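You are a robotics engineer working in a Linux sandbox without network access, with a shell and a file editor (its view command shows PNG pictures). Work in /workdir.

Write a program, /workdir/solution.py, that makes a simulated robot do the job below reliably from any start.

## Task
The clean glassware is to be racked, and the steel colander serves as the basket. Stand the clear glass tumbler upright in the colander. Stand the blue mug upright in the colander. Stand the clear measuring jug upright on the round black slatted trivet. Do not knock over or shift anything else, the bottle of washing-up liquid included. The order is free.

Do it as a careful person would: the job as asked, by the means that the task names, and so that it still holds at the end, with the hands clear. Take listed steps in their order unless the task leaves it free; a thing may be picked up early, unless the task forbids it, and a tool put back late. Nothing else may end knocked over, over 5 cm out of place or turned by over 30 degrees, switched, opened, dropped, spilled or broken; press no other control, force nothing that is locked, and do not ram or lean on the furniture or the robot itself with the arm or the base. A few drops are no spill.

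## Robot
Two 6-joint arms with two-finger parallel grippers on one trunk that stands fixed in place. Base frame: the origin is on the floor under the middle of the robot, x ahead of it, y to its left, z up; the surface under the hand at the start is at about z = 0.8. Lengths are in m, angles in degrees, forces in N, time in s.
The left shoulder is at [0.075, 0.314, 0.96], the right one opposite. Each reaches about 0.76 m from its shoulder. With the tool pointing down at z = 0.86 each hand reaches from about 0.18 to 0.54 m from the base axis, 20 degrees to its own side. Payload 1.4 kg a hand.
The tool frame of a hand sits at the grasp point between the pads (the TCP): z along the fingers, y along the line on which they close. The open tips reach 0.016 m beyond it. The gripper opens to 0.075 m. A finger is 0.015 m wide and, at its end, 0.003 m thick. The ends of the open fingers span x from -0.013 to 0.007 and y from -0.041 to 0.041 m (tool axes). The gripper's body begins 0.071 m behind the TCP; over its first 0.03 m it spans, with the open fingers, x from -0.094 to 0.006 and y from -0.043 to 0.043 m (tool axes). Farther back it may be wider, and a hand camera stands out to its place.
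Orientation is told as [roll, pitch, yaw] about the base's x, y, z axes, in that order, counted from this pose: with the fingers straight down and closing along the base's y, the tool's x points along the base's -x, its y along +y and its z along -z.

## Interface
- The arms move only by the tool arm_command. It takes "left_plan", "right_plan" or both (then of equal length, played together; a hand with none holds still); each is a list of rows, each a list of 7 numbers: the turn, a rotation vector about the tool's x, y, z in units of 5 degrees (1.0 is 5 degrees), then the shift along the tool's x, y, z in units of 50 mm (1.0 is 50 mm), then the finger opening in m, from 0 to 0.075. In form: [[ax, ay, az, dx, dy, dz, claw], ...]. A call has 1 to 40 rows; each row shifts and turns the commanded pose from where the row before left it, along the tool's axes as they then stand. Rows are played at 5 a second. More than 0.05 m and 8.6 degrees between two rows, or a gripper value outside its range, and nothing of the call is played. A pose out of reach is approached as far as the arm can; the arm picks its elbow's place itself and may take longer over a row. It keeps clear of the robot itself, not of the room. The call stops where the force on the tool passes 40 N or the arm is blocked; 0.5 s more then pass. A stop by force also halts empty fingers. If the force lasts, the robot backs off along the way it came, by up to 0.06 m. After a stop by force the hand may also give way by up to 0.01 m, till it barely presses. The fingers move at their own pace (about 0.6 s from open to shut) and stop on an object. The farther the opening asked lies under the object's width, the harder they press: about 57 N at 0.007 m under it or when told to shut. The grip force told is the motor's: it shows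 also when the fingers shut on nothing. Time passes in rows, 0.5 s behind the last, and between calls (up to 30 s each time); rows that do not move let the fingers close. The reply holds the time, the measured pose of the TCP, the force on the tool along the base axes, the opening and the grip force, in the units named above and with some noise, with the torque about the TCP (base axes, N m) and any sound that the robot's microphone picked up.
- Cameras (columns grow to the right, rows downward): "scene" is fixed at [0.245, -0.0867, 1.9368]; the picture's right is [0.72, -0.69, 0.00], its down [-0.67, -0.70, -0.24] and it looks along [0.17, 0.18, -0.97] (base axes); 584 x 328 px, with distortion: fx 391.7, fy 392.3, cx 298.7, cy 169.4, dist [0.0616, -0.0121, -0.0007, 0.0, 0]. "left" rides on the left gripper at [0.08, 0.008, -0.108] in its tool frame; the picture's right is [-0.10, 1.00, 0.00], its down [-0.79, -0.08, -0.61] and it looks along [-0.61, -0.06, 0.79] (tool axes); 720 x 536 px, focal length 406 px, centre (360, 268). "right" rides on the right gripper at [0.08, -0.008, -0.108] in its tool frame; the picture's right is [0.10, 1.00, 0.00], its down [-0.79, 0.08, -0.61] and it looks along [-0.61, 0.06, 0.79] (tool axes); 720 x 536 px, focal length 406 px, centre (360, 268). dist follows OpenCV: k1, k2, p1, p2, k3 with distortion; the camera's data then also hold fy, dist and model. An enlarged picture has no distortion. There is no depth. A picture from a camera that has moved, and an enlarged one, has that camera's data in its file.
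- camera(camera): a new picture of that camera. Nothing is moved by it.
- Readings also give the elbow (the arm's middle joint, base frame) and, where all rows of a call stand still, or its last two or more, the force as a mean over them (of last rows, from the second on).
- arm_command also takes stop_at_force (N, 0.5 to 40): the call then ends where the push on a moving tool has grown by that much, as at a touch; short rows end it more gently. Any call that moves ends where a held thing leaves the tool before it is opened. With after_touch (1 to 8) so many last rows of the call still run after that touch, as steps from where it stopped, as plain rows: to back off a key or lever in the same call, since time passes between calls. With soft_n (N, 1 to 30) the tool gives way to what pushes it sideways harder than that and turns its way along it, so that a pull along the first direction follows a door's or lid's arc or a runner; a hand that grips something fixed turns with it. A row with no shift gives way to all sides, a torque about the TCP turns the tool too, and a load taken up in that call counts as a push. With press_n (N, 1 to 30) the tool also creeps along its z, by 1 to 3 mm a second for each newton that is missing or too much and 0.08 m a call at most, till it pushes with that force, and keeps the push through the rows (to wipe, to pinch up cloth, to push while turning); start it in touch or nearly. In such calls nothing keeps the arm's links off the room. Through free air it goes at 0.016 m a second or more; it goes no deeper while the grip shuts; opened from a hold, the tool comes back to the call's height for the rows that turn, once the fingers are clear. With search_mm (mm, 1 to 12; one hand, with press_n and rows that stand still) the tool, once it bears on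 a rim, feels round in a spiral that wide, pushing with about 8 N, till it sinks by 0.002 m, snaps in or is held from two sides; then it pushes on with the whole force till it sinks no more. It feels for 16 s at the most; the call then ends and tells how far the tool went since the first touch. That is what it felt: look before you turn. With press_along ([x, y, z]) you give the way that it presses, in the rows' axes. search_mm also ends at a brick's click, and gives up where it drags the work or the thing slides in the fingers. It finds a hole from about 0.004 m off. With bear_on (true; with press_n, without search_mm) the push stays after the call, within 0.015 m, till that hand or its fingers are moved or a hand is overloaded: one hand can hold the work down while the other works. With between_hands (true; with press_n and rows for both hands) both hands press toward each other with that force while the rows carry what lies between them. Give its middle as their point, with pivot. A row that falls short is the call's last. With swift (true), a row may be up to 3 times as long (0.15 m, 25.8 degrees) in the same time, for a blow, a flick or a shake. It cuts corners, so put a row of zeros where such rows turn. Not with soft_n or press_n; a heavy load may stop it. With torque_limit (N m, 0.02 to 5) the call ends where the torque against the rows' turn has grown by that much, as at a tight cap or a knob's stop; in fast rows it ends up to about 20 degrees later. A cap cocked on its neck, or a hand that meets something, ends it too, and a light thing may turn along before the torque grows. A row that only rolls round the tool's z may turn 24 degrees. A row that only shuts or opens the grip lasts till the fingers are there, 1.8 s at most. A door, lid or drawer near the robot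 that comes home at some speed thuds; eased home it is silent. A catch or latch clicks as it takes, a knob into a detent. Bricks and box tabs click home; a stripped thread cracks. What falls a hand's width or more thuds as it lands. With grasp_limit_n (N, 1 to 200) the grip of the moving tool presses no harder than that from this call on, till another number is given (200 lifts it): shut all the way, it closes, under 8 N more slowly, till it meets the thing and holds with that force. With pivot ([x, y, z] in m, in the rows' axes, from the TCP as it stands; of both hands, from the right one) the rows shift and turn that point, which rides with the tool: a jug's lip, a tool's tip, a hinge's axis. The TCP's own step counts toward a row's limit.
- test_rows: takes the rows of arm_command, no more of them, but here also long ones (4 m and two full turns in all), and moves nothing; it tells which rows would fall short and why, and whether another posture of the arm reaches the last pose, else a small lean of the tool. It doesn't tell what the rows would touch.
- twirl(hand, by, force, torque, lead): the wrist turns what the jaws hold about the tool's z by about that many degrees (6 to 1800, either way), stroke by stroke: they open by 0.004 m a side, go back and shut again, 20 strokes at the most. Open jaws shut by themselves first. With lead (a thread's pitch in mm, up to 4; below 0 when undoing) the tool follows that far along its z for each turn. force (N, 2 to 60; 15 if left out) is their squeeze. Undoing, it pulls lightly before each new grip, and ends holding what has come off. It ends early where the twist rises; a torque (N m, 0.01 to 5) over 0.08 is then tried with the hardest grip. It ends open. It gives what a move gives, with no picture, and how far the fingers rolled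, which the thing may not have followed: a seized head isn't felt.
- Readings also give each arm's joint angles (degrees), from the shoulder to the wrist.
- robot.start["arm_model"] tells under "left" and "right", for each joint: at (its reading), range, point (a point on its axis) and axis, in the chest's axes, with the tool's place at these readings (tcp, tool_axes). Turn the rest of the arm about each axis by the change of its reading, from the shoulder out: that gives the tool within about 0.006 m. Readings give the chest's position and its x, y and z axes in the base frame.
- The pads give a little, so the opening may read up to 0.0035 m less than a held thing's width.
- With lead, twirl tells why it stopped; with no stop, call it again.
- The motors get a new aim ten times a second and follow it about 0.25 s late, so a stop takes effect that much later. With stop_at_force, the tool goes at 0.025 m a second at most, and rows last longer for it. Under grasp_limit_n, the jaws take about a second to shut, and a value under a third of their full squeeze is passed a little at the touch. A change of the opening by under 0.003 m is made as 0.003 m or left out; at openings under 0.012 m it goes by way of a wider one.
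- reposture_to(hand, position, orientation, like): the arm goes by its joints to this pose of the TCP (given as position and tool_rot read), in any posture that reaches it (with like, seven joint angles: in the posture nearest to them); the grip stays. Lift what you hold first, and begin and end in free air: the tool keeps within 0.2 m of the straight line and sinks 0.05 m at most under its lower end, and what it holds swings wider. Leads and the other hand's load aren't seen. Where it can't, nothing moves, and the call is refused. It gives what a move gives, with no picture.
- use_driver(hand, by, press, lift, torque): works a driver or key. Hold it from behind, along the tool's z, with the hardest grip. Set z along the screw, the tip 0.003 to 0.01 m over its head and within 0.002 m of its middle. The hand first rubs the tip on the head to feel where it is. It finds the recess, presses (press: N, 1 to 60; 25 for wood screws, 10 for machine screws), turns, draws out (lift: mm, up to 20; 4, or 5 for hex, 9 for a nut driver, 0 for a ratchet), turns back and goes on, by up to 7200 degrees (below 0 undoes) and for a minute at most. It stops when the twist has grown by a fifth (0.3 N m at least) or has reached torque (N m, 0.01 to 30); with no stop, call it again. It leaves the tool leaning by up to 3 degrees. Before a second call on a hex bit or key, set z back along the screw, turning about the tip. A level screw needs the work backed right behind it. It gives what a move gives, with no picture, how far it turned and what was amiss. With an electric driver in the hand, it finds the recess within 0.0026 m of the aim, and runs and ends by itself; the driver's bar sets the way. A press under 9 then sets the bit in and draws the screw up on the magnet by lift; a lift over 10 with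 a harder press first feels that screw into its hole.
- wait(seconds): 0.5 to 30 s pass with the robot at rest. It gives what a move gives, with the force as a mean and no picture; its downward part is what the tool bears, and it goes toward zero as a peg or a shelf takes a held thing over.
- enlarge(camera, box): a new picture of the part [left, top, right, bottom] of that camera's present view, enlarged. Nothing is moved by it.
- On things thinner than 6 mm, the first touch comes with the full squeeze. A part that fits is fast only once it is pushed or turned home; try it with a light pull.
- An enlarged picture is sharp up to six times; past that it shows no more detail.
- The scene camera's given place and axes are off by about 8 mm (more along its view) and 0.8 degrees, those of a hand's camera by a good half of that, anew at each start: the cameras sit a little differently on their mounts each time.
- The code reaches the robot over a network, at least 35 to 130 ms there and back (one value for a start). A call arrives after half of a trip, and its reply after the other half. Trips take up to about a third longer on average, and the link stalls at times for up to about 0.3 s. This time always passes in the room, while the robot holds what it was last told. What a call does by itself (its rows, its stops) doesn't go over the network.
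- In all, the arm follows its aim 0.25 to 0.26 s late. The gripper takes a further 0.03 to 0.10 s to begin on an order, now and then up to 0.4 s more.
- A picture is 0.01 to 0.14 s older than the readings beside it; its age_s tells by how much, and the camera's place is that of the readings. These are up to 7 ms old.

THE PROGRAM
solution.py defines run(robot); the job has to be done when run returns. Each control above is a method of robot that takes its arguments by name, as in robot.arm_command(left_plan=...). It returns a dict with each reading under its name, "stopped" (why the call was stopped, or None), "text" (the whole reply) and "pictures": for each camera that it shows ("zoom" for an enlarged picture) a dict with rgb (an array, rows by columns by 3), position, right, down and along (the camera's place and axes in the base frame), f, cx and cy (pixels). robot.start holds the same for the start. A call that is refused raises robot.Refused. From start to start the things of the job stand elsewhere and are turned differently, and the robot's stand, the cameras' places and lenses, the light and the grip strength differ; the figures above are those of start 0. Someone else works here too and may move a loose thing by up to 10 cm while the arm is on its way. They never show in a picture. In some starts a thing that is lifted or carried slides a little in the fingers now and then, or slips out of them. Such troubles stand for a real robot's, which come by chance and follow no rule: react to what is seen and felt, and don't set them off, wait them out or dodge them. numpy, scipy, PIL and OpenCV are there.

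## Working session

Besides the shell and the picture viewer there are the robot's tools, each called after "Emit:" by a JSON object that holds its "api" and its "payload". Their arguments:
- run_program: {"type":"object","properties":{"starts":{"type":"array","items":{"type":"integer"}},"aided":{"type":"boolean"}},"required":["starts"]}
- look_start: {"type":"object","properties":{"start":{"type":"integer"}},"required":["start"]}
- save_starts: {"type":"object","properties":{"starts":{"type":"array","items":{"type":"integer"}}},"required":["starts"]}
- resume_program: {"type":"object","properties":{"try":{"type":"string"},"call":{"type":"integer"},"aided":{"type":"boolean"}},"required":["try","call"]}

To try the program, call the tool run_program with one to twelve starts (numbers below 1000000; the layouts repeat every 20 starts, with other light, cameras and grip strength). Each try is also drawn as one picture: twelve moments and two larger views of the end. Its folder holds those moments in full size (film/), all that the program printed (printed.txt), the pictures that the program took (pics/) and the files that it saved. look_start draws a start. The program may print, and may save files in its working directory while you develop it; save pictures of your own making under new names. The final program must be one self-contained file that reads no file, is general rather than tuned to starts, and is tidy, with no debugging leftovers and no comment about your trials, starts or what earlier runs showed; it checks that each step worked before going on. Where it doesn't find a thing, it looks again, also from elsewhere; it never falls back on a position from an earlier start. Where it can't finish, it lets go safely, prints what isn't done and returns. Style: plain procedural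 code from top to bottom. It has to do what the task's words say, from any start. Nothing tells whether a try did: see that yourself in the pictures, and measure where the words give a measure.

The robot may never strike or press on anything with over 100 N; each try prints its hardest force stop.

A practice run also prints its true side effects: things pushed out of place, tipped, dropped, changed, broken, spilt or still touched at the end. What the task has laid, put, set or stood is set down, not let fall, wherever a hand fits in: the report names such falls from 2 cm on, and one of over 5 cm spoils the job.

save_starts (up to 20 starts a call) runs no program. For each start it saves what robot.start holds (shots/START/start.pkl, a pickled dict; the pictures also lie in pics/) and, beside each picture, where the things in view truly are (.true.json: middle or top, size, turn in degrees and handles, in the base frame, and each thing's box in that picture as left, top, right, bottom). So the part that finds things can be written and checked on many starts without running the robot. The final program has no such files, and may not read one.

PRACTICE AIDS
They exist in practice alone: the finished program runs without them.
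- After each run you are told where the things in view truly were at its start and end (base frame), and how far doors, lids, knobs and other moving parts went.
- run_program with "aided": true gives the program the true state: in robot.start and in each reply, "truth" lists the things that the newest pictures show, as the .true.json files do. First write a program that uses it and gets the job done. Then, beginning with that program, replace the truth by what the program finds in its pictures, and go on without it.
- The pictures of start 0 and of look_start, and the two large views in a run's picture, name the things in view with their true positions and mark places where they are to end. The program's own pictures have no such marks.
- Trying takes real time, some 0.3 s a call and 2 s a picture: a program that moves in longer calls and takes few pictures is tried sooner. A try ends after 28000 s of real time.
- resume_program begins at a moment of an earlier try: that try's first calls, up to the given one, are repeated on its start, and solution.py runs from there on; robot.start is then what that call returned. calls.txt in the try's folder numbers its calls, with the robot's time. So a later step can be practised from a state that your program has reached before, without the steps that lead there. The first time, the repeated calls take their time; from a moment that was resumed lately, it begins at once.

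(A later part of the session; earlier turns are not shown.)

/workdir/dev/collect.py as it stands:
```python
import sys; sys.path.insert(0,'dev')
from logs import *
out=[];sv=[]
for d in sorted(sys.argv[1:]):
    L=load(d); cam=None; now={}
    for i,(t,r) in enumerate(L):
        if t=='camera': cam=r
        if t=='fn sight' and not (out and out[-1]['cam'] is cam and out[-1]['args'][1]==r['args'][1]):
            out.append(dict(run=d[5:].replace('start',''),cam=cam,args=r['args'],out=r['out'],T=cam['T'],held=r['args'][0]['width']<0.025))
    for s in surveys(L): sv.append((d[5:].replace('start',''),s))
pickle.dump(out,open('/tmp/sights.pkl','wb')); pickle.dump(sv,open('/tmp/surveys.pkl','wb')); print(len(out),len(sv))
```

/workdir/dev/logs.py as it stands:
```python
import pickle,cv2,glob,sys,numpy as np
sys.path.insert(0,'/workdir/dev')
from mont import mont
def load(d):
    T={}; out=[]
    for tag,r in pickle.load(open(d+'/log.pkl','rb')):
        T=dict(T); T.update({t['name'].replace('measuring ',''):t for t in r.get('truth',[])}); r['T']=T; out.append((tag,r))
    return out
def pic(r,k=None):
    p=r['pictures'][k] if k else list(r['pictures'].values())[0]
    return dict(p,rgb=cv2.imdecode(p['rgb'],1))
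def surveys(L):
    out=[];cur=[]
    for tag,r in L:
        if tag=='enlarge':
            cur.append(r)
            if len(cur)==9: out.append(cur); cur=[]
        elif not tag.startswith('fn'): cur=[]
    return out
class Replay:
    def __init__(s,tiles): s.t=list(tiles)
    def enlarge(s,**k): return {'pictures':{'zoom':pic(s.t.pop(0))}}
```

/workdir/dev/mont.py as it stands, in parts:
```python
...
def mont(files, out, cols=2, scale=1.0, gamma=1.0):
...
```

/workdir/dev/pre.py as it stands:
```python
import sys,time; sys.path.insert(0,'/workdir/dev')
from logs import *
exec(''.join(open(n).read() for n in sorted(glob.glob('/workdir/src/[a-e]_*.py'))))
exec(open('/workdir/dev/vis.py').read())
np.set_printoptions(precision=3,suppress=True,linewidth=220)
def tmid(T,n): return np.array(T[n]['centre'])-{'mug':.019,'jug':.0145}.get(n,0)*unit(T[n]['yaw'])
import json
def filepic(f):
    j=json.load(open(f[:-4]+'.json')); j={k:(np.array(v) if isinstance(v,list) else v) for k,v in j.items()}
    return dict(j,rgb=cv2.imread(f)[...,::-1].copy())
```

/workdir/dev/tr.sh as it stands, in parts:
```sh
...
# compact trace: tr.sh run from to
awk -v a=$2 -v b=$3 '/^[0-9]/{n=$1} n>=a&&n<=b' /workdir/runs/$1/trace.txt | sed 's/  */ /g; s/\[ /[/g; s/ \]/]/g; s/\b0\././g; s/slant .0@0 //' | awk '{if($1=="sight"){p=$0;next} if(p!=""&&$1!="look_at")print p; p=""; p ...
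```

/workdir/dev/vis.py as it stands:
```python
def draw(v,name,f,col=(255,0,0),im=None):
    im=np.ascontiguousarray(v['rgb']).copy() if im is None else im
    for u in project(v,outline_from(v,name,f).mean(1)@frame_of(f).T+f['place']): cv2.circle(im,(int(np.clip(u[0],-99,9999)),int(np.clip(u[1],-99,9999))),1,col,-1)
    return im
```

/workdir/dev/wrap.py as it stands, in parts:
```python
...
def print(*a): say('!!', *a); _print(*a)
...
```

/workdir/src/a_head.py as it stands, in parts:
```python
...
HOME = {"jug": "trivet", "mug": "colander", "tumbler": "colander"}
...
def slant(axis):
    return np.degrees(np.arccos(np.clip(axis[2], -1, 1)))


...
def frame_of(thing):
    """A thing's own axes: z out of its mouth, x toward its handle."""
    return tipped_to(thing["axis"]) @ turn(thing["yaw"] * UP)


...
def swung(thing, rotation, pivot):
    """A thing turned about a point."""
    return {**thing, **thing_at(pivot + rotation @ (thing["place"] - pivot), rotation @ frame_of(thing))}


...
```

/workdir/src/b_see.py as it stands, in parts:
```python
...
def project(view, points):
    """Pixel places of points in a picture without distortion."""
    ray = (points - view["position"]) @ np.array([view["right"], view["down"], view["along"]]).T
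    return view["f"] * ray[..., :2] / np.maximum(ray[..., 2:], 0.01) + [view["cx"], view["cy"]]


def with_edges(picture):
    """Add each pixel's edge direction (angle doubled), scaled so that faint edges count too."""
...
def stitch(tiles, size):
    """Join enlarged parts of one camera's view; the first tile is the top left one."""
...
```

Emit:
{"api": "run_program", "payload": {"starts": [0,3,6,12], "aided": true}}

```text
start 0: the program ran to its end; ended at 1038 s after 475 calls; force stops 0; side effects: tumbler tipped; picture: runs/015_start0/film.png
truly, at the start (base frame, m): tumbler middle [0.553, 0.335, 0.846], turned 161.0 degrees; colander middle [0.443, 0.043, 0.862], turned 173.0 degrees; mug middle [0.391, 0.348, 0.847], turned -1.0 degrees; measuring jug middle [0.437, -0.254, 0.872], turned 60.0 degrees; trivet middle [0.72, -0.08, 0.809], turned -90.0 degrees; washing-up liquid middle [0.868, 0.07, 0.912], turned 49.0 degrees; cup of peas middle [0.63, -0.24, 0.838], turned -90.0 degrees; cup of sweetcorn middle [0.755, -0.285, 0.838], turned -90.0 degrees; top counter unit drawer middle [0.56, 0.605, 0.684], slid to 0.0 (shut 0.0, open 0.475); right burner knob middle [0.639, 0.432, 0.851], turned to 0.0 degrees (shut 0.0, open 160.0); second counter unit drawer middle [0.56, 0.605, 0.562], slid to 0.0 (shut 0.0, open 0.475)
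truly, at the end (base frame, m): tumbler middle [0.574, 0.38, 0.838], turned 146.0 degrees; colander middle [0.443, 0.043, 0.862], turned 173.0 degrees; mug middle [0.424, 0.011, 0.869], turned -152.0 degrees; measuring jug middle [0.721, -0.073, 0.89], turned -158.0 degrees; trivet middle [0.72, -0.08, 0.809], turned -90.0 degrees; washing-up liquid middle [0.868, 0.07, 0.912], turned 49.0 degrees
truly, parts that move: top counter unit drawer slides from 0 (shut) to 475 (open) mm: 0 at the start, 0 to 0 on the way, 0 at the end; right burner knob turns from 0 (shut) to 160 (open) degrees: 0 at the start, 0 to 0 on the way, 0 at the end; second counter unit drawer slides from 0 (shut) to 475 (open) mm: 0 at the start, 0 to 0 on the way, 0 at the end; dial turns from 0 (shut) to 355 (open) degrees: 0 at the start, 0 to 0 on the way, 0 at the end
staging the jug isn't where it was seen before
Setback: the fingers got no proper hold
Setback: the fingers got no proper hold
Setback: the mug has been moved
Setback: the mug has been moved
Setback: the mug has been moved
Setback: the mug isn't where it was seen before
Setback: the tumbler lies where the hand can't get at it
Setback: the tumbler lies where the hand can't get at it
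Setback: the tumbler lies where the hand can't get at it
Setback: the tumbler lies where the hand can't get at it
Setback: the tumbler lies where the hand can't get at it
Setback: the tumbler lies where the hand can't get at it
Setback: the tumbler lies where the hand can't get at it
Not done: the tumbler is not seen standing at the colander.
END jug off 0.019 z 0.818 tilt 0; mug off 0.023 z 0.822 tilt 0; tumbler off 0.362 z 0.792 tilt 87; m-t 0.384

start 3: the program ran to its end; ended at 887 s after 372 calls; force stops 0; side effects: mug tipped; picture: runs/015_start3/film.png
truly, at the start (base frame, m): tumbler middle [0.526, 0.263, 0.846], turned 116.0 degrees; colander middle [0.452, -0.033, 0.862], turned -4.0 degrees; mug middle [0.374, 0.289, 0.847], turned -161.0 degrees; measuring jug middle [0.429, -0.3, 0.872], turned -78.0 degrees; trivet middle [0.754, -0.093, 0.809], turned -92.0 degrees; washing-up liquid middle [0.827, 0.048, 0.912], turned -166.0 degrees; cup of peas middle [0.63, -0.29, 0.838], turned -90.0 degrees; cup of sweetcorn middle [0.755, -0.335, 0.838], turned -90.0 degrees; right burner knob middle [0.639, 0.382, 0.851], turned to 0.0 degrees (shut 0.0, open 160.0); top counter unit drawer middle [0.56, 0.555, 0.684], slid to 0.0 (shut 0.0, open 0.475)
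truly, at the end (base frame, m): tumbler middle [0.458, -0.054, 0.868], turned 76.0 degrees; colander middle [0.452, -0.033, 0.862], turned -4.0 degrees; mug middle [0.401, 0.321, 0.868], turned -127.0 degrees; measuring jug middle [0.748, -0.093, 0.89], turned -148.0 degrees; trivet middle [0.754, -0.093, 0.809], turned -92.0 degrees; washing-up liquid middle [0.827, 0.048, 0.912], turned -166.0 degrees
truly, parts that move: right burner knob turns from 0 (shut) to 160 (open) degrees: 0 at the start, 0 to 0 on the way, 0 at the end; top counter unit drawer slides from 0 (shut) to 475 (open) mm: 0 at the start, 0 to 0 on the way, 0 at the end; left burner knob turns from 0 (shut) to 160 (open) degrees: 0 at the start, 0 to 0 on the way, 0 at the end; dial turns from 0 (shut) to 355 (open) degrees: 0 at the start, 0 to 0 on the way, 0 at the end; third counter unit drawer slides from 0 (shut) to 475 (open) mm: 0 at the start, 0 to 0 on the way, 0 at the end
staging the jug isn't where it was seen before
staging the jug isn't where it was seen before
staging the jug isn't where it was seen before
Setback: the mug isn't where it was seen before
Setback: the mug isn't where it was seen before
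Setback: the mug isn't where it was seen before
Setback: the mug isn't where it was seen before
Setback: the mug isn't where it was seen before
Setback: the mug isn't where it was seen before
Setback: the mug isn't where it was seen before
Setback: the fingers got no proper hold
Not done: the mug is not seen standing at the colander.
END jug off 0.010 z 0.818 tilt 0; mug off 0.371 z 0.821 tilt 49; tumbler off 0.022 z 0.822 tilt 0; m-t 0.393

start 6: the program ran to its end; ended at 637 s after 317 calls; force stops 0; side effects: none; picture: runs/015_start6/film.png
truly, at the start (base frame, m): tumbler middle [0.611, 0.256, 0.846], turned -135.0 degrees; colander middle [0.486, 0.033, 0.862], turned 2.0 degrees; mug middle [0.413, 0.262, 0.847], turned -22.0 degrees; measuring jug middle [0.519, -0.273, 0.872], turned 112.0 degrees; trivet middle [0.751, -0.13, 0.809], turned -177.0 degrees; washing-up liquid middle [0.807, 0.046, 0.912], turned 19.0 degrees; cup of peas middle [0.68, -0.29, 0.838], turned -90.0 degrees; right burner knob middle [0.689, 0.382, 0.851], turned to 0.0 degrees (shut 0.0, open 160.0); top counter unit drawer middle [0.61, 0.555, 0.684], slid to 0.0 (shut 0.0, open 0.475)
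truly, at the end (base frame, m): tumbler middle [0.481, 0.08, 0.895], turned -129.0 degrees; colander middle [0.486, 0.033, 0.862], turned 2.0 degrees; mug middle [0.475, -0.006, 0.871], turned -139.0 degrees; measuring jug middle [0.749, -0.133, 0.89], turned -168.0 degrees; trivet middle [0.751, -0.13, 0.809], turned -177.0 degrees; washing-up liquid middle [0.807, 0.046, 0.912], turned 19.0 degrees
truly, parts that move: right burner knob turns from 0 (shut) to 160 (open) degrees: 0 at the start, 0 to 0 on the way, 0 at the end; top counter unit drawer slides from 0 (shut) to 475 (open) mm: 0 at the start, 0 to 0 on the way, 0 at the end; dial turns from 0 (shut) to 355 (open) degrees: 0 at the start, 0 to 0 on the way, 0 at the end
staging the jug isn't where it was seen before
staging the jug isn't where it was seen before
staging the jug isn't where it was seen before
END jug off 0.012 z 0.818 tilt 0; mug off 0.027 z 0.824 tilt 4; tumbler off 0.047 z 0.849 tilt 2; m-t 0.074

start 12: the program ran to its end; ended at 834 s after 365 calls; force stops 0; side effects: jug tipped; picture: runs/015_start12/film.png
truly, at the start (base frame, m): tumbler middle [0.511, 0.269, 0.846], turned -118.0 degrees; colander middle [0.451, -0.037, 0.862], turned -94.0 degrees; mug middle [0.372, 0.306, 0.847], turned -25.0 degrees; measuring jug middle [0.469, -0.3, 0.872], turned 90.0 degrees; trivet middle [0.72, -0.13, 0.809], turned -90.0 degrees; washing-up liquid middle [0.684, 0.043, 0.912], turned -162.0 degrees; right burner knob middle [0.639, 0.382, 0.851], turned to 0.0 degrees (shut 0.0, open 160.0); cup of peas middle [0.63, -0.29, 0.838], turned -90.0 degrees; top counter unit drawer middle [0.56, 0.555, 0.684], slid to 0.0 (shut 0.0, open 0.475); second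 counter unit drawer middle [0.56, 0.555, 0.562], slid to 0.0 (shut 0.0, open 0.475)
truly, at the end (base frame, m): tumbler middle [0.61, 0.307, 0.846], turned 0.0 degrees; colander middle [0.451, -0.037, 0.862], turned -94.0 degrees; mug middle [0.456, -0.063, 0.869], turned -12.0 degrees; measuring jug middle [0.458, -0.308, 0.848], turned 106.0 degrees; trivet middle [0.72, -0.13, 0.809], turned -90.0 degrees; washing-up liquid middle [0.684, 0.043, 0.912], turned -162.0 degrees
truly, parts that move: right burner knob turns from 0 (shut) to 160 (open) degrees: 0 at the start, 0 to 0 on the way, 0 at the end; top counter unit drawer slides from 0 (shut) to 475 (open) mm: 0 at the start, 0 to 0 on the way, 0 at the end; second counter unit drawer slides from 0 (shut) to 475 (open) mm: 0 at the start, 0 to 0 on the way, 0 at the end
staging the fingers got no proper hold
staging the fingers met something on their way in
staging the arm fell short
staging the arm fell short
staging the arm fell short
Setback: the jug lies where the hand can't get at it
Setback: the jug lies where the hand can't get at it
Setback: the jug lies where the hand can't get at it
Setback: the jug lies where the hand can't get at it
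Setback: the jug lies where the hand can't get at it
Setback: the jug lies where the hand can't get at it
Setback: the jug lies where the hand can't get at it
Setback: the fingers met something on their way in
Setback: the fingers met something on their way in
Setback: the fingers met something on their way in
Setback: the fingers met something on their way in
Setback: the fingers met something on their way in
Setback: the fingers met something on their way in
Setback: the fingers met something on their way in
Not done: the jug is not seen standing at the trivet.
Not done: the tumbler is not seen standing at the colander.
END jug off 0.322 z 0.775 tilt 86; mug off 0.026 z 0.822 tilt 0; tumbler off 0.379 z 0.800 tilt 0; m-t 0.405
```

```bash
cd /workdir; python3 dev/collect.py runs/015_*; cat > dev/svshow.py <<'EOF'
exec(open('/workdir/dev/pre.py').read())
# svshow run:k,k,k ...  draws logged survey results
ims=[]
for a in sys.argv[1:]:
    d,ks=a.split(':'); L=load('runs/'+d); sv=surveys(L); outs=[r['out'] for t,r in L if t=='fn survey']
    for k in map(int,ks.split(',')):
        v=stitch([with_edges(pic(t)) for t in sv[k]],(1752,984)); im=v['rgb'].copy()
        for n in HOME:
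            if n in outs[k]: im=draw(v,n,outs[k][n],im=im); cv2.circle(im,tuple(project(v,outs[k][n]['place']).astype(int).tolist()),4,(0,255,0),-1)
        q=np.array([[.22,.62,.84],[.22,-.48,.84],[.76,-.48,.84],[.76,.62,.84]])
        H=cv2.getPerspectiveTransform(project(v,q).astype(np.float32),np.float32([[0,378],[770,378],[770,0],[0,0]]))
        im=cv2.warpPerspective(cv2.GaussianBlur(im,(0,0),.6),H,(770,378)); cv2.putText(im,f'{d}:{k}',(5,15),0,.5,(255,255,0)); ims.append(im)
mont(ims,'/tmp/a.png',2)
EOF
for r in 0 3 6 12; do echo == $r; grep -E "survey|staged|== work|!!" runs/015_start$r/trace.txt | awk '/survey/{printf "[%d] ",n++; next} /==/{printf "%s ",substr($3,1,3);next} /staged/{printf "STAGED-%s-%d ",$2,$3;next} {printf "! "}'; echo; done
```

```text
212 76
== 0
[0] [1] STAGED-tumbler-44 [2] [3] STAGED-mug-122 [4] ! [5] [6] STAGED-jug-76 [7] jug ! [8] jug [9] jug [10] jug [11] mug ! [12] mug ! [13] mug ! [14] mug ! [15] mug ! [16] mug [17] mug [18] tum ! [19] tum ! [20] tum ! [21] tum ! [22] tum ! [23] tum ! [24] tum ! [25] ! ! 
== 3
[0] [1] STAGED-tumbler-89 [2] [3] STAGED-mug-59 [4] ! [5] ! [6] ! [7] jug [8] jug [9] mug ! [10] mug ! [11] mug ! [12] mug ! [13] mug ! [14] mug ! [15] mug ! [16] tum ! [17] tum [18] tum [19] ! ! 
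== 6
[0] [1] STAGED-tumbler-115 [2] [3] STAGED-mug-91 [4] ! [5] ! [6] ! [7] jug [8] jug [9] mug [10] mug [11] tum [12] tum [13] ! 
== 12
[0] ! [1] ! [2] [3] STAGED-tumbler-133 [4] ! [5] ! [6] ! [7] [8] STAGED-jug-61 [9] jug ! [10] jug ! [11] jug ! [12] jug ! [13] jug ! [14] jug ! [15] jug ! [16] mug [17] tum ! [18] tum ! [19] tum ! [20] tum ! [21] tum ! [22] tum ! [23] tum ! [24] ! ! ! 
```

```bash
cd /workdir && python3 dev/svshow.py 015_start0:7,12,18 015_start3:9,16 015_start6:9 015_start12:9,17
```

```text
(no output)
```

View /tmp/a.png

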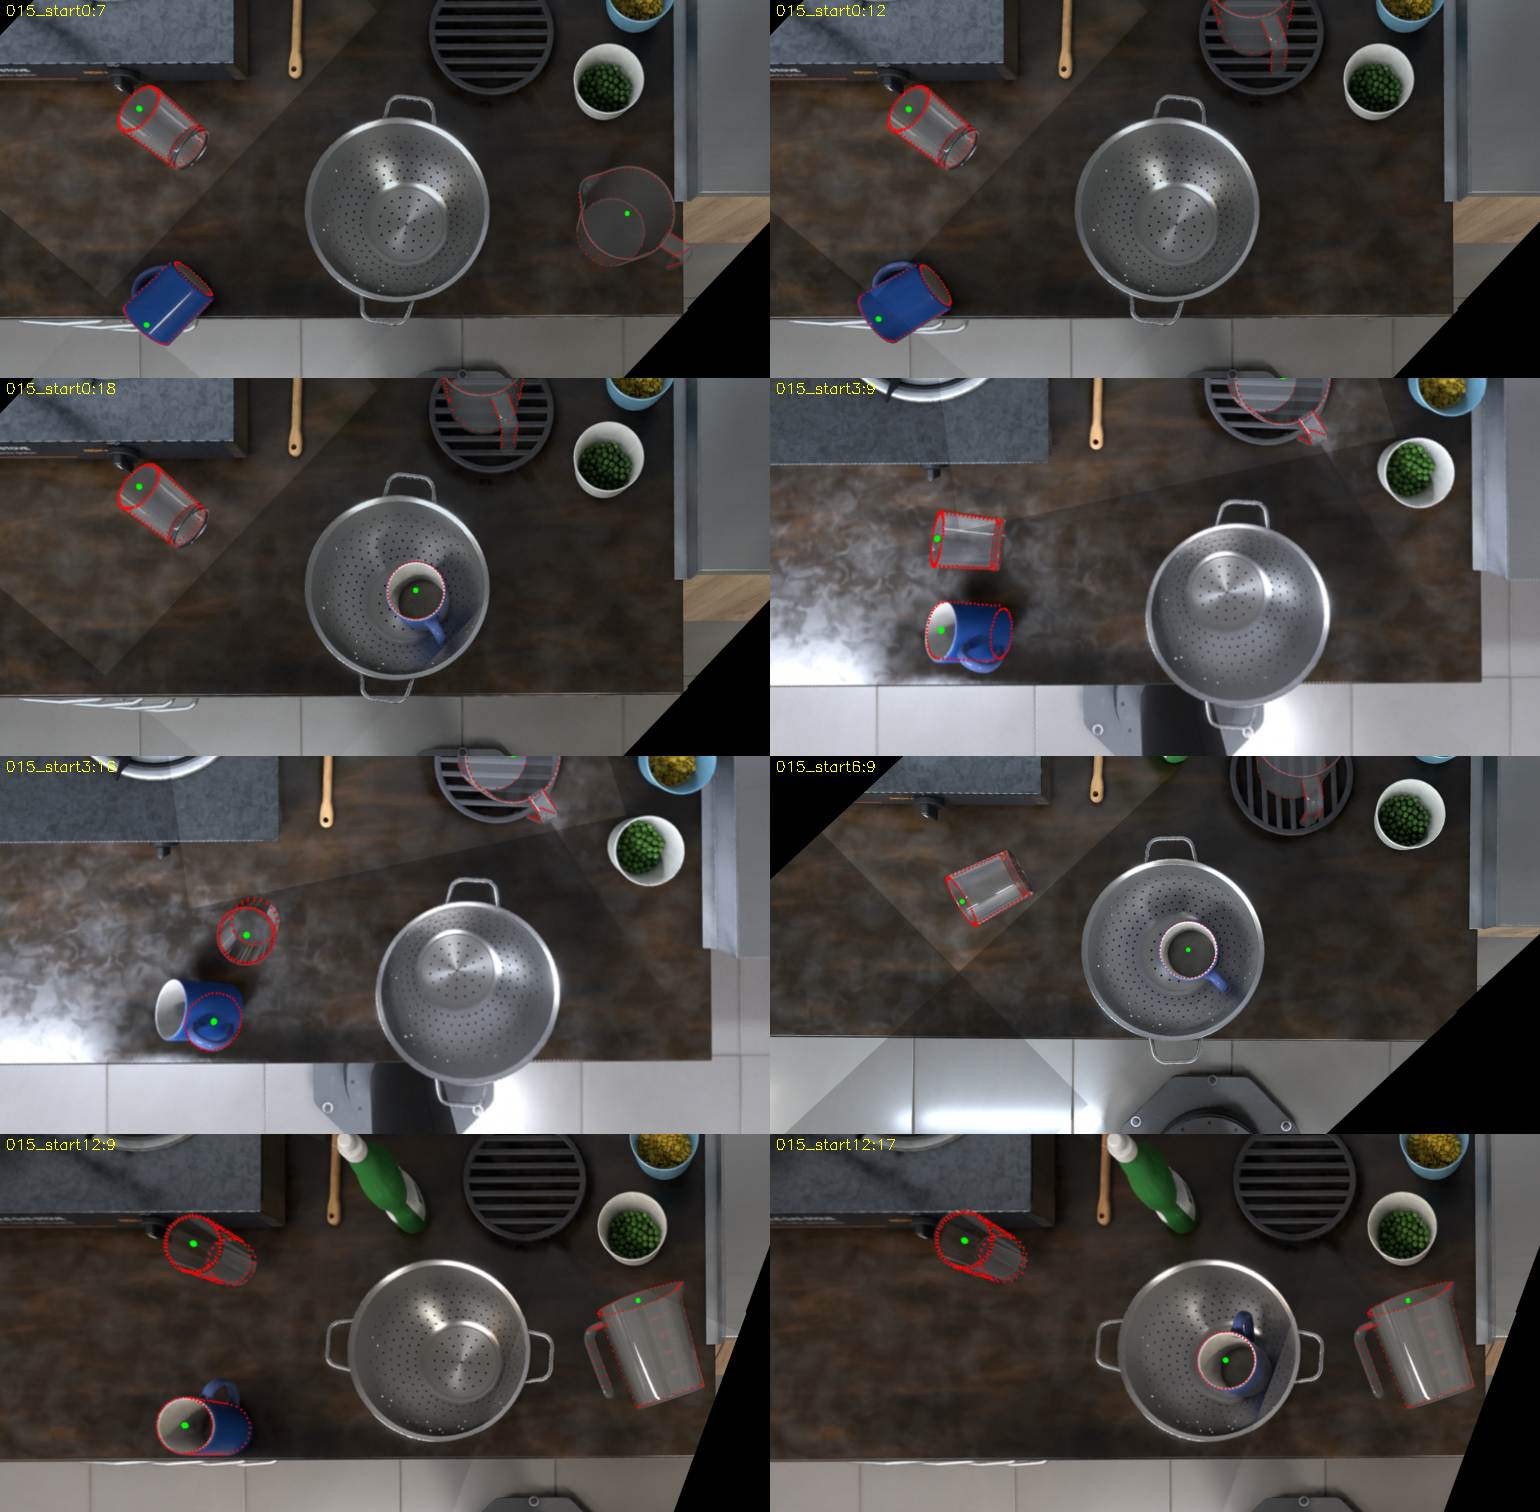

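```bash
cd /workdir && seg(){ awk -v a=$2 -v b=$3 '/survey/{n++} n>a&&n<=b+1' runs/$1/trace.txt | sed 's/  */ /g; s/\[ /[/g; s/ \]/]/g; s/\b0\././g; s/slant .0@0 //' | grep -v -E "set_down|park|survey|sight|colander|view_from|== work" | cut -c1-${4:-135}; }; seg 015_start12 17 17; echo; seg 015_start0 7 7; echo; seg 015_start0 11 12; echo; seg 015_start0 16 16; echo; seg 015_start3 16 16;
```

```text
 look_at mug [.42 -.069 .924] err [-17. -10. 7.] slant .3@-44 yaw -27 s 1.08 skew 4.2@141
246 t568 take l15 [.542 .344 .973] e [-1 0 6] [-2 -24 2] F [2 0 3] w .0387 tum[.603 .307 .892]t0 mug[.437 -.059 .916]t0 
 look_at tumbler [.588 .309 .897] err [-15. 2. 5.] yaw 5 s .76 skew 6.1@-176
248 t570 take l3 [.554 .344 .932] e [-4 0 -1] [0 -26 1] F [4 1 1] w .0387 tum[.603 .307 .892]t0 mug[.437 -.059 .916]t0 
 look_at tumbler [.59 .308 .897] err [-13. 1. 5.] yaw 16 s .69 skew 5.9@-174
250 t572 close_on l7 [.575 .345 .913] e [-8 2 45] [0 -28 1] F [-11 1 12] w .0385 tum[.61 .307 .892]t0 mug[.437 -.059 .916]t0 
!! Setback: the fingers met something on their way in

 look_at jug [.479 -.131 .866] err [26. 62. -58.] slant 84.2@70 yaw -76 s .53 skew 1.3@-57
89 t229 take r18 [.409 -.13 1.021] e [2 0 0] [-55 4 54] F [1 2 1] w .031 jug[.453 -.193 .923]t86 
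 look_at jug [.485 -.124 .856] err [32. 69. -67.] slant 84.0@71 yaw -86 s .54 skew 1.3@-57
91 t232 take r5 [.435 -.145 .985] e [1 3 -4] [-65 2 53] F [2 4 1] w .031 jug[.453 -.193 .923]t86 
 look_at jug [.481 -.126 .86] err [28. 67. -64.] slant 83.6@72 yaw -72 s .52 skew 1.3@-57
93 t237 close_on r13 [.507 -.202 .941] e [0 1 7] [-54 4 56] F [0 2 2] w .031 jug[.453 -.193 .923]t86 
94 t238 close_on r2 [.507 -.203 .933] e [0 1 6] [-53 5 56] F [-2 0 0] w .031 jug[.453 -.193 .923]t86 
95 t239 close_on r1 [.507 -.203 .932] e [-1 1 5] [-53 5 56] F [-2 0 1] w .0 jug[.453 -.193 .923]t86 
96 t240 close_on r1 [.507 -.203 .932] e [-1 1 5] [-53 5 56] F [-3 -2 1] w .0299 jug[.453 -.193 .923]t86 
97 t241 close_on r5 [.482 -.183 .949] e [1 0 -9] [-52 6 56] F [0 0 -2] w .0299 jug[.453 -.193 .923]t86 
!! Setback: the fingers got no proper hold

 look_at mug [.356 .352 .839] err [28. -19. -39.] slant 94.6@-43 yaw 21 s 1.22 skew 3.8@163
215 t525 take l17 [.37 .295 .921] e [-2 -1 0] [4 24 -41] F [-1 1 1] w .0389 mug[.329 .372 .878]t89 
 look_at mug [.355 .34 .841] err [26. -31. -37.] slant 103.5@-47 yaw 15 s .88 skew 3.8@163
217 t528 take l5 [.351 .303 .891] e [0 0 3] [7 37 -43] F [-1 0 1] w .0389 mug[.329 .372 .878]t89 
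 look_at mug [.353 .34 .839] err [24. -32. -39.] slant 103.4@-46 yaw 12 s .83 skew 3.8@163
219 t532 close_on l7 [.32 .326 .835] e [0 -1 4] [5 40 -43] F [1 0 1] w .0389 mug[.33 .419 .878]t89 
220 t534 close_on l1 [.319 .326 .832] e [0 0 1] [5 40 -43] F [-2 1 1] w .0 mug[.329 .419 .878]t89 
221 t535 close_on l1 [.319 .326 .832] e [0 0 1] [5 40 -43] F [-1 0 1] w .04 mug[.329 .419 .878]t89 
222 t537 close_on l4 [.338 .307 .86] e [1 1 0] [5 40 -44] F [-4 2 0] w .04 mug[.329 .419 .878]t89 
!! Setback: the fingers got no proper hold
 look_at mug [.346 .395 .841] err [18. -24. -38.] slant 97.1@-59 yaw 4 s 1.45 skew 3.8@161
237 t586 take l22 [.345 .331 .918] e [-1 -1 0] [2 34 -57] F [-2 1 0] w .0391 mug[.329 .419 .878]t89 
 look_at mug [.305 .459 .853] err [-24. 40. -25.] slant 87.7@118 yaw 54 s 1.03 skew 3.8@161
!! Setback: the mug has been moved

 look_at mug [.293 .47 .86] err [-36. 51. -18.] slant 84.4@120 yaw 56 s 1.59 skew 3.8@161
303 t752 take l27 [.258 .5 .946] e [-2 -1 1] [7 32 125] F [0 -1 1] w .0389 mug[.329 .419 .878]t89 
 look_at mug [.293 .476 .843] err [-36. 57. -35.] slant 83.1@118 yaw 53 s 1.15 skew 3.8@161
305 t755 take l4 [.263 .484 .898] e [0 0 2] [16 35 129] F [-1 0 2] w .0389 mug[.329 .419 .878]t89 
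 look_at mug [.298 .472 .842] err [-31. 53. -36.] slant 83.7@118 yaw 52 s .97 skew 3.8@161
307 t757 take l2 [.266 .48 .896] e [-2 0 1] [17 35 129] F [-1 0 2] w .0389 mug[.329 .419 .878]t89 
 look_at mug [.299 .472 .842] err [-30. 52. -36.] slant 83.8@118 yaw 55 s .97 skew 3.8@161
309 t760 close_on l7 [.275 .44 .844] e [-1 1 3] [17 35 129] F [0 1 1] w .0389 mug[.329 .419 .878]t89 
310 t763 close_on l1 [.275 .439 .842] e [-1 0 1] [17 35 129] F [0 2 1] w .009 mug[.33 .419 .878]t89 
311 t766 stand_up l12 [.272 .44 1.038] e [-4 1 -12] [-10 21 115] F [1 0 -4] w .0061 mug[.324 .433 1.05]t40 
 check_hold mug slid 12 swung 34 depth 6
313 t771 stand_on_counter l22 [.356 .391 .962] e [-5 0 -8] [-4 -17 17] F [3 1 -1] w .0061 mug[.371 .353 .966]t4 
 check_hold mug slid -4 swung 1 depth 9
325 t783 let_go l3 [.368 .395 .892] e [0 -1 1] [-5 -20 17] F [-2 -1 0] w .0061 mug[.381 .355 .899]t5 
326 t784 let_go l1 [.368 .395 .892] e [0 -1 1] [-5 -20 17] F [-1 -1 0] w .0322 mug[.381 .35 .894]t0 
327 t786 let_go l7 [.36 .393 .975] e [0 -2 -6] [-5 -19 17] F [0 -1 -2] w .0322 mug[.381 .35 .894]t0 

 look_at tumbler [.539 .387 .828] err [7. 53. -56.] slant 88.0@87 yaw 168 s .82 skew 2.0@-77
273 t690 take l25 [.514 .428 .919] e [2 0 5] [-44 18 66] F [2 3 2] w .039 tum[.532 .334 .884]t87 mug[.412 .336 .915]t49 
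 look_at tumbler [.537 .373 .835] err [5. 39. -49.] slant 89.5@86 yaw 172 s .70 skew 2.0@-77
275 t697 take l3 [.535 .393 .901] e [2 0 6] [-44 20 65] F [-1 -1 2] w .039 tum[.532 .334 .884]t87 mug[.412 .336 .915]t49 
 look_at tumbler [.544 .372 .826] err [12. 38. -58.] slant 90.6@85 yaw 171 s .88 skew 2.0@-77
277 t700 take l2 [.539 .394 .886] e [-1 2 0] [-43 21 66] F [-4 -4 0] w .039 tum[.532 .334 .884]t87 mug[.412 .336 .915]t49 
 look_at tumbler [.55 .372 .815] err [18. 38. -69.] slant 91.7@85 yaw 173 s .83 skew 2.0@-77
279 t705 close_on l8 [.582 .358 .833] e [-1 1 5] [-44 23 64] F [-3 -1 2] w .039 tum[.544 .332 .883]t87 mug[.412 .336 .915]t49 
280 t706 close_on l2 [.583 .357 .832] e [-2 1 9] [-44 23 64] F [-5 0 3] w .039 tum[.545 .332 .883]t87 mug[.412 .336 .915]t49 
281 t711 close_on l1 [.585 .355 .839] e [0 -1 16] [-44 24 64] F [-2 0 4] w .0225 tum[.545 .331 .883]t87 mug[.412 .336 .915]t49 
282 t712 close_on l1 [.586 .356 .832] e [1 1 9] [-43 23 64] F [-1 0 2] w .0405 tum[.55 .33 .883]t87 mug[.412 .336 .915]t49 
283 t714 close_on l4 [.565 .379 .847] e [1 -1 -7] [-42 23 65] F [6 3 -2] w .0405 tum[.543 .332 .883]t87 mug[.412 .336 .915]t49 
!! Setback: the fingers got no proper hold
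```

```bash
cd /workdir && cat > dev/sshow.py <<'EOF'
exec(open('/workdir/dev/pre.py').read())
# sshow run:time,time ... draws the logged hand-camera sighting nearest each time
S=pickle.load(open('/tmp/sights.pkl','rb')); ims=[]
for a in sys.argv[1:]:
    d,ts=a.split(':')
    for t in map(float,ts.split(',')):
        s=min((s for s in S if s['run']==d),key=lambda s:abs(s['cam']['time_s']-t)); arm=s['args'][0]; n=s['args'][1]
        im=draw(pic(s['cam']),n,swung(s['out'],arm['skew'],arm['place'])); cv2.putText(im,f"{d} {s['cam']['time_s']:.0f} {n} {s['out']['score']:.2f}",(5,525),0,.8,(255,255,0),2); ims.append(im)
mont(ims,'/tmp/a.png',3,.7)
EOF
python3 dev/sshow.py 015_12:570 015_0:222,232,519,528,580,757 015_3:700 015_6:110
```

```text
Traceback (most recent call last):
  File "/workdir/dev/sshow.py", line 7, in <module>
    s=min((s for s in S if s['run']==d),key=lambda s:abs(s['cam']['time_s']-t)); arm=s['args'][0]; n=s['args'][1]
  File "/workdir/dev/sshow.py", line 7, in <lambda>
    s=min((s for s in S if s['run']==d),key=lambda s:abs(s['cam']['time_s']-t)); arm=s['args'][0]; n=s['args'][1]
                                                         ~~~~~~~~^^^^^^^^^^
KeyError: 'time_s'
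```

View /tmp/a.png

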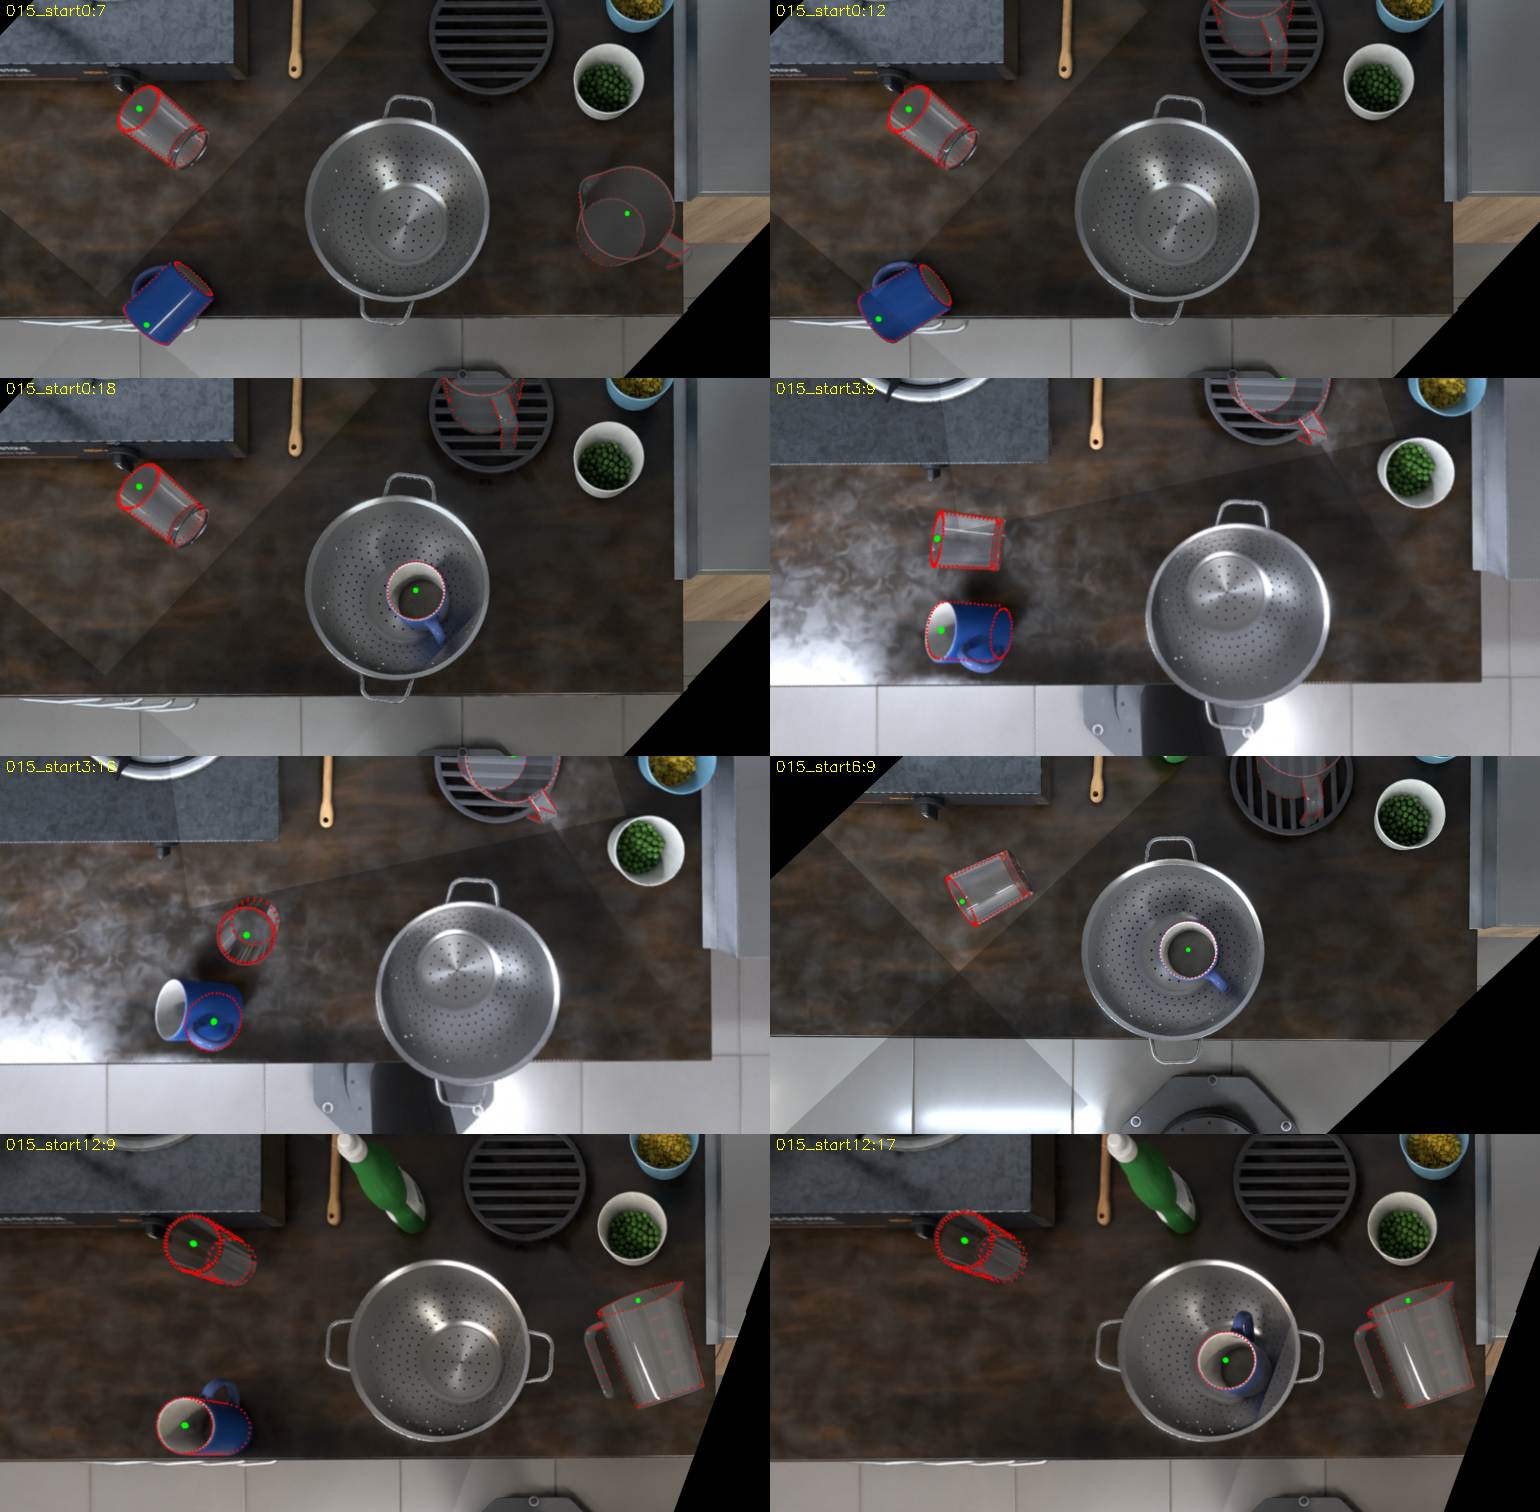

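```bash
cd /workdir && rm /tmp/a.png; sed -i "s/        if t=='camera': cam=r/        if 'time_s' in r: now=r['time_s']\n        if t=='camera' and 'scene' not in r['pictures']: cam=dict(r,time_s=now)/" dev/collect.py && python3 dev/collect.py runs/015_* && python3 dev/sshow.py 015_12:570 015_0:222,232,519,528,580,757 015_3:700 015_6:110
```

```text
212 76
```

View /tmp/a.png

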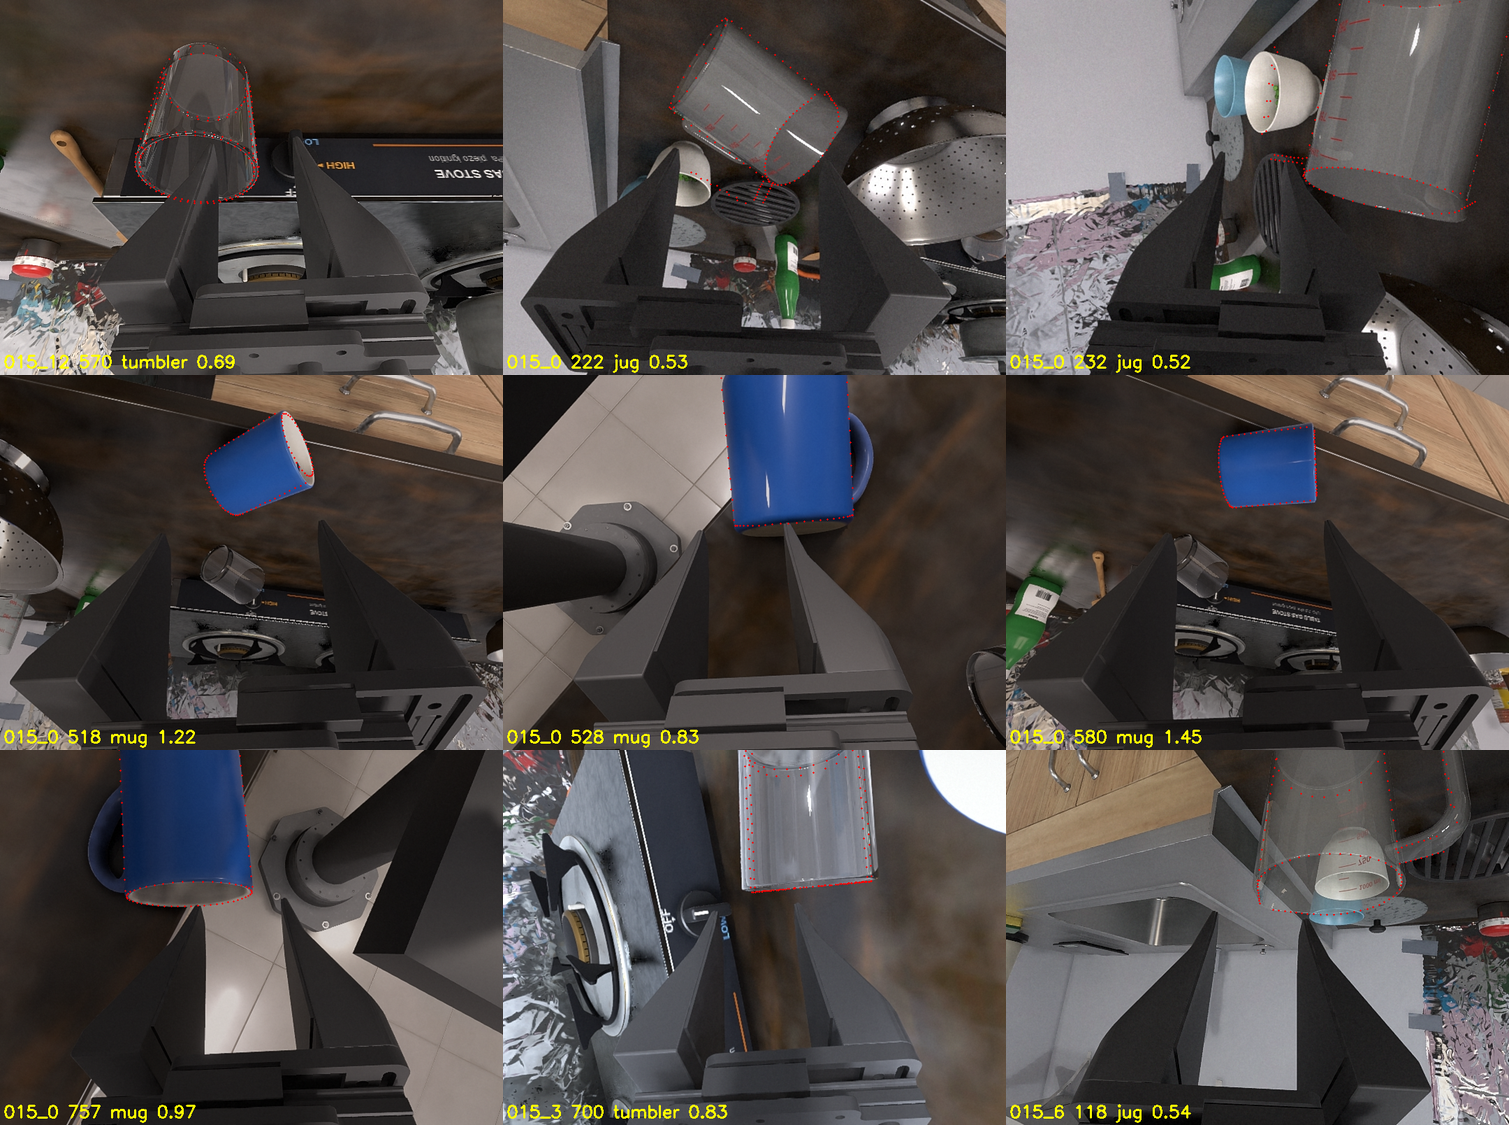

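```bash
cd /workdir && grep -B1 "fell short" runs/015_start12/trace.txt | head -2 | cut -c1-200; python3 - <<'EOF'
exec(open('/workdir/dev/pre.py').read())
S=pickle.load(open('/tmp/sights.pkl','rb')); done=set()
for s in S:
    t=s['T']['jug']
    if t['tilt']>80 and s['run'] not in done: done.add(s['run']); print(t)
for t,r in load('runs/015_start12'):
    if 'out of reach' in r.get('text',''): print(r['text'][:700]); break
for r in ('0','12'):
  for t,x in load('runs/015_start'+r):
    if t=='fn survey' and slant(x['out']['jug']['axis'])>45: j=x['out']['jug']; print(r,frame_of(j)[:,0],j['axis'],j['place'],j['score'])
EOF
```

```text
69 t117 take l19 [0.271 0.334 0.981] e [ 0 -2 26] [ -1 -46  15] F [1 2 2] w 0.04 mug[0.355 0.314 0.894]t0  left hand out of reach, approached as far as the arm can: row 18 (row 18: the arm would meet 
!! staging the arm fell short
{'name': 'measuring jug', 'centre': [0.467, -0.197, 0.851], 'size': [0.173, 0.12, 0.145], 'yaw': -16.0, 'tilt': 86, 'foot_top_z': [0.771, 0.931], 'handles': [[0.545, -0.213, 0.836]]}
{'name': 'measuring jug', 'centre': [0.458, -0.308, 0.848], 'size': [0.173, 0.12, 0.145], 'yaw': 106.0, 'tilt': 86, 'foot_top_z': [0.751, 0.946], 'handles': [[0.445, -0.236, 0.813]]}
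time_s: 117.3
left_position: [0.271, 0.3342, 0.9805]
left_tool_rot: [-0.8, -45.7, 15.3]
left_force: [0.7, 2.0, 2.0]
left_moment: [0.0, 0.09, -0.08]
left_width: 0.04
left_grip_force: 0.0
left_joint angles: [-5.9, -47.7, 0.0, 141.8, 40.5, 95.9, 6.5]
left_elbow: [-0.1142, 0.282, 1.138]
left hand out of reach, approached as far as the arm can: row 18 (row 18: the arm would meet the robot's body; short by 0.023 m and 0.0 degrees)
right_position: [0.152, -0.555, 1.0713]
right_tool_rot: [-0.2, -15.1, -69.9]
right_force: [0.0, 0.1, -0.6]
right_moment: [0.0, 0.03, 0.0]
right_width: 0.075
right_grip_force: 0.0
right_joint angles: [-70.1, -0.9, 0.0, 83.5, 82.3, 90.1, -0.2]
right_elbow: [0.0649, -0.3152
0 [ 0.721 -0.256  0.643] [0.282 0.957 0.065] [ 0.477 -0.128  0.86 ] 0.7796071
0 [ 0.938 -0.304  0.167] [0.302 0.953 0.033] [ 0.475 -0.129  0.86 ] 0.78195095
12 [-0.253  0.833 -0.493] [0.945 0.322 0.06 ] [ 0.519 -0.292  0.86 ] 0.69517875
12 [-0.253  0.832 -0.494] [0.944 0.323 0.061] [ 0.519 -0.292  0.86 ] 0.6988773
12 [-0.253  0.833 -0.493] [0.945 0.323 0.061] [ 0.519 -0.292  0.86 ] 0.69275
12 [-0.253  0.833 -0.493] [0.945 0.323 0.061] [ 0.519 -0.292  0.86 ] 0.6905172
12 [-0.253  0.832 -0.493] [0.944 0.323 0.061] [ 0.519 -0.292  0.86 ] 0.6967689
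12 [-0.253  0.833 -0.492] [0.945 0.323 0.061] [ 0.519 -0.292  0.86 ] 0.6963283
12 [-0.252  0.832 -0.494] [0.945 0.323 0.061] [ 0.519 -0.292  0.86 ] 0.69627136
12 [-0.253  0.833 -0.493] [0.945 0.322 0.06 ] [ 0.519 -0.292  0.86 ] 0.69290656
12 [-0.251  0.832 -0.494] [0.945 0.322 0.062] [ 0.519 -0.292  0.86 ] 0.699409
12 [-0.253  0.832 -0.493] [0.944 0.323 0.061] [ 0.519 -0.292  0.86 ] 0.7004804
12 [-0.252  0.833 -0.492] [0.945 0.322 0.061] [ 0.519 -0.292  0.86 ] 0.6966741
12 [-0.253  0.832 -0.494] [0.944 0.323 0.06 ] [ 0.519 -0.292  0.86 ] 0.69805056
12 [-0.252  0.833 -0.493] [0.945 0.322 0.061] [ 0.519 -0.292  0.86 ] 0.69617534
12 [-0.252  0.833 -0.492] [0.945 0.322 0.061] [ 0.519 -0.292  0.86 ] 0.69613326
12 [-0.252  0.832 -0.494] [0.945 0.322 0.061] [ 0.519 -0.292  0.86 ] 0.6936916
12 [-0.253  0.833 -0.492] [0.944 0.323 0.061] [ 0.519 -0.292  0.86 ] 0.70007116
```

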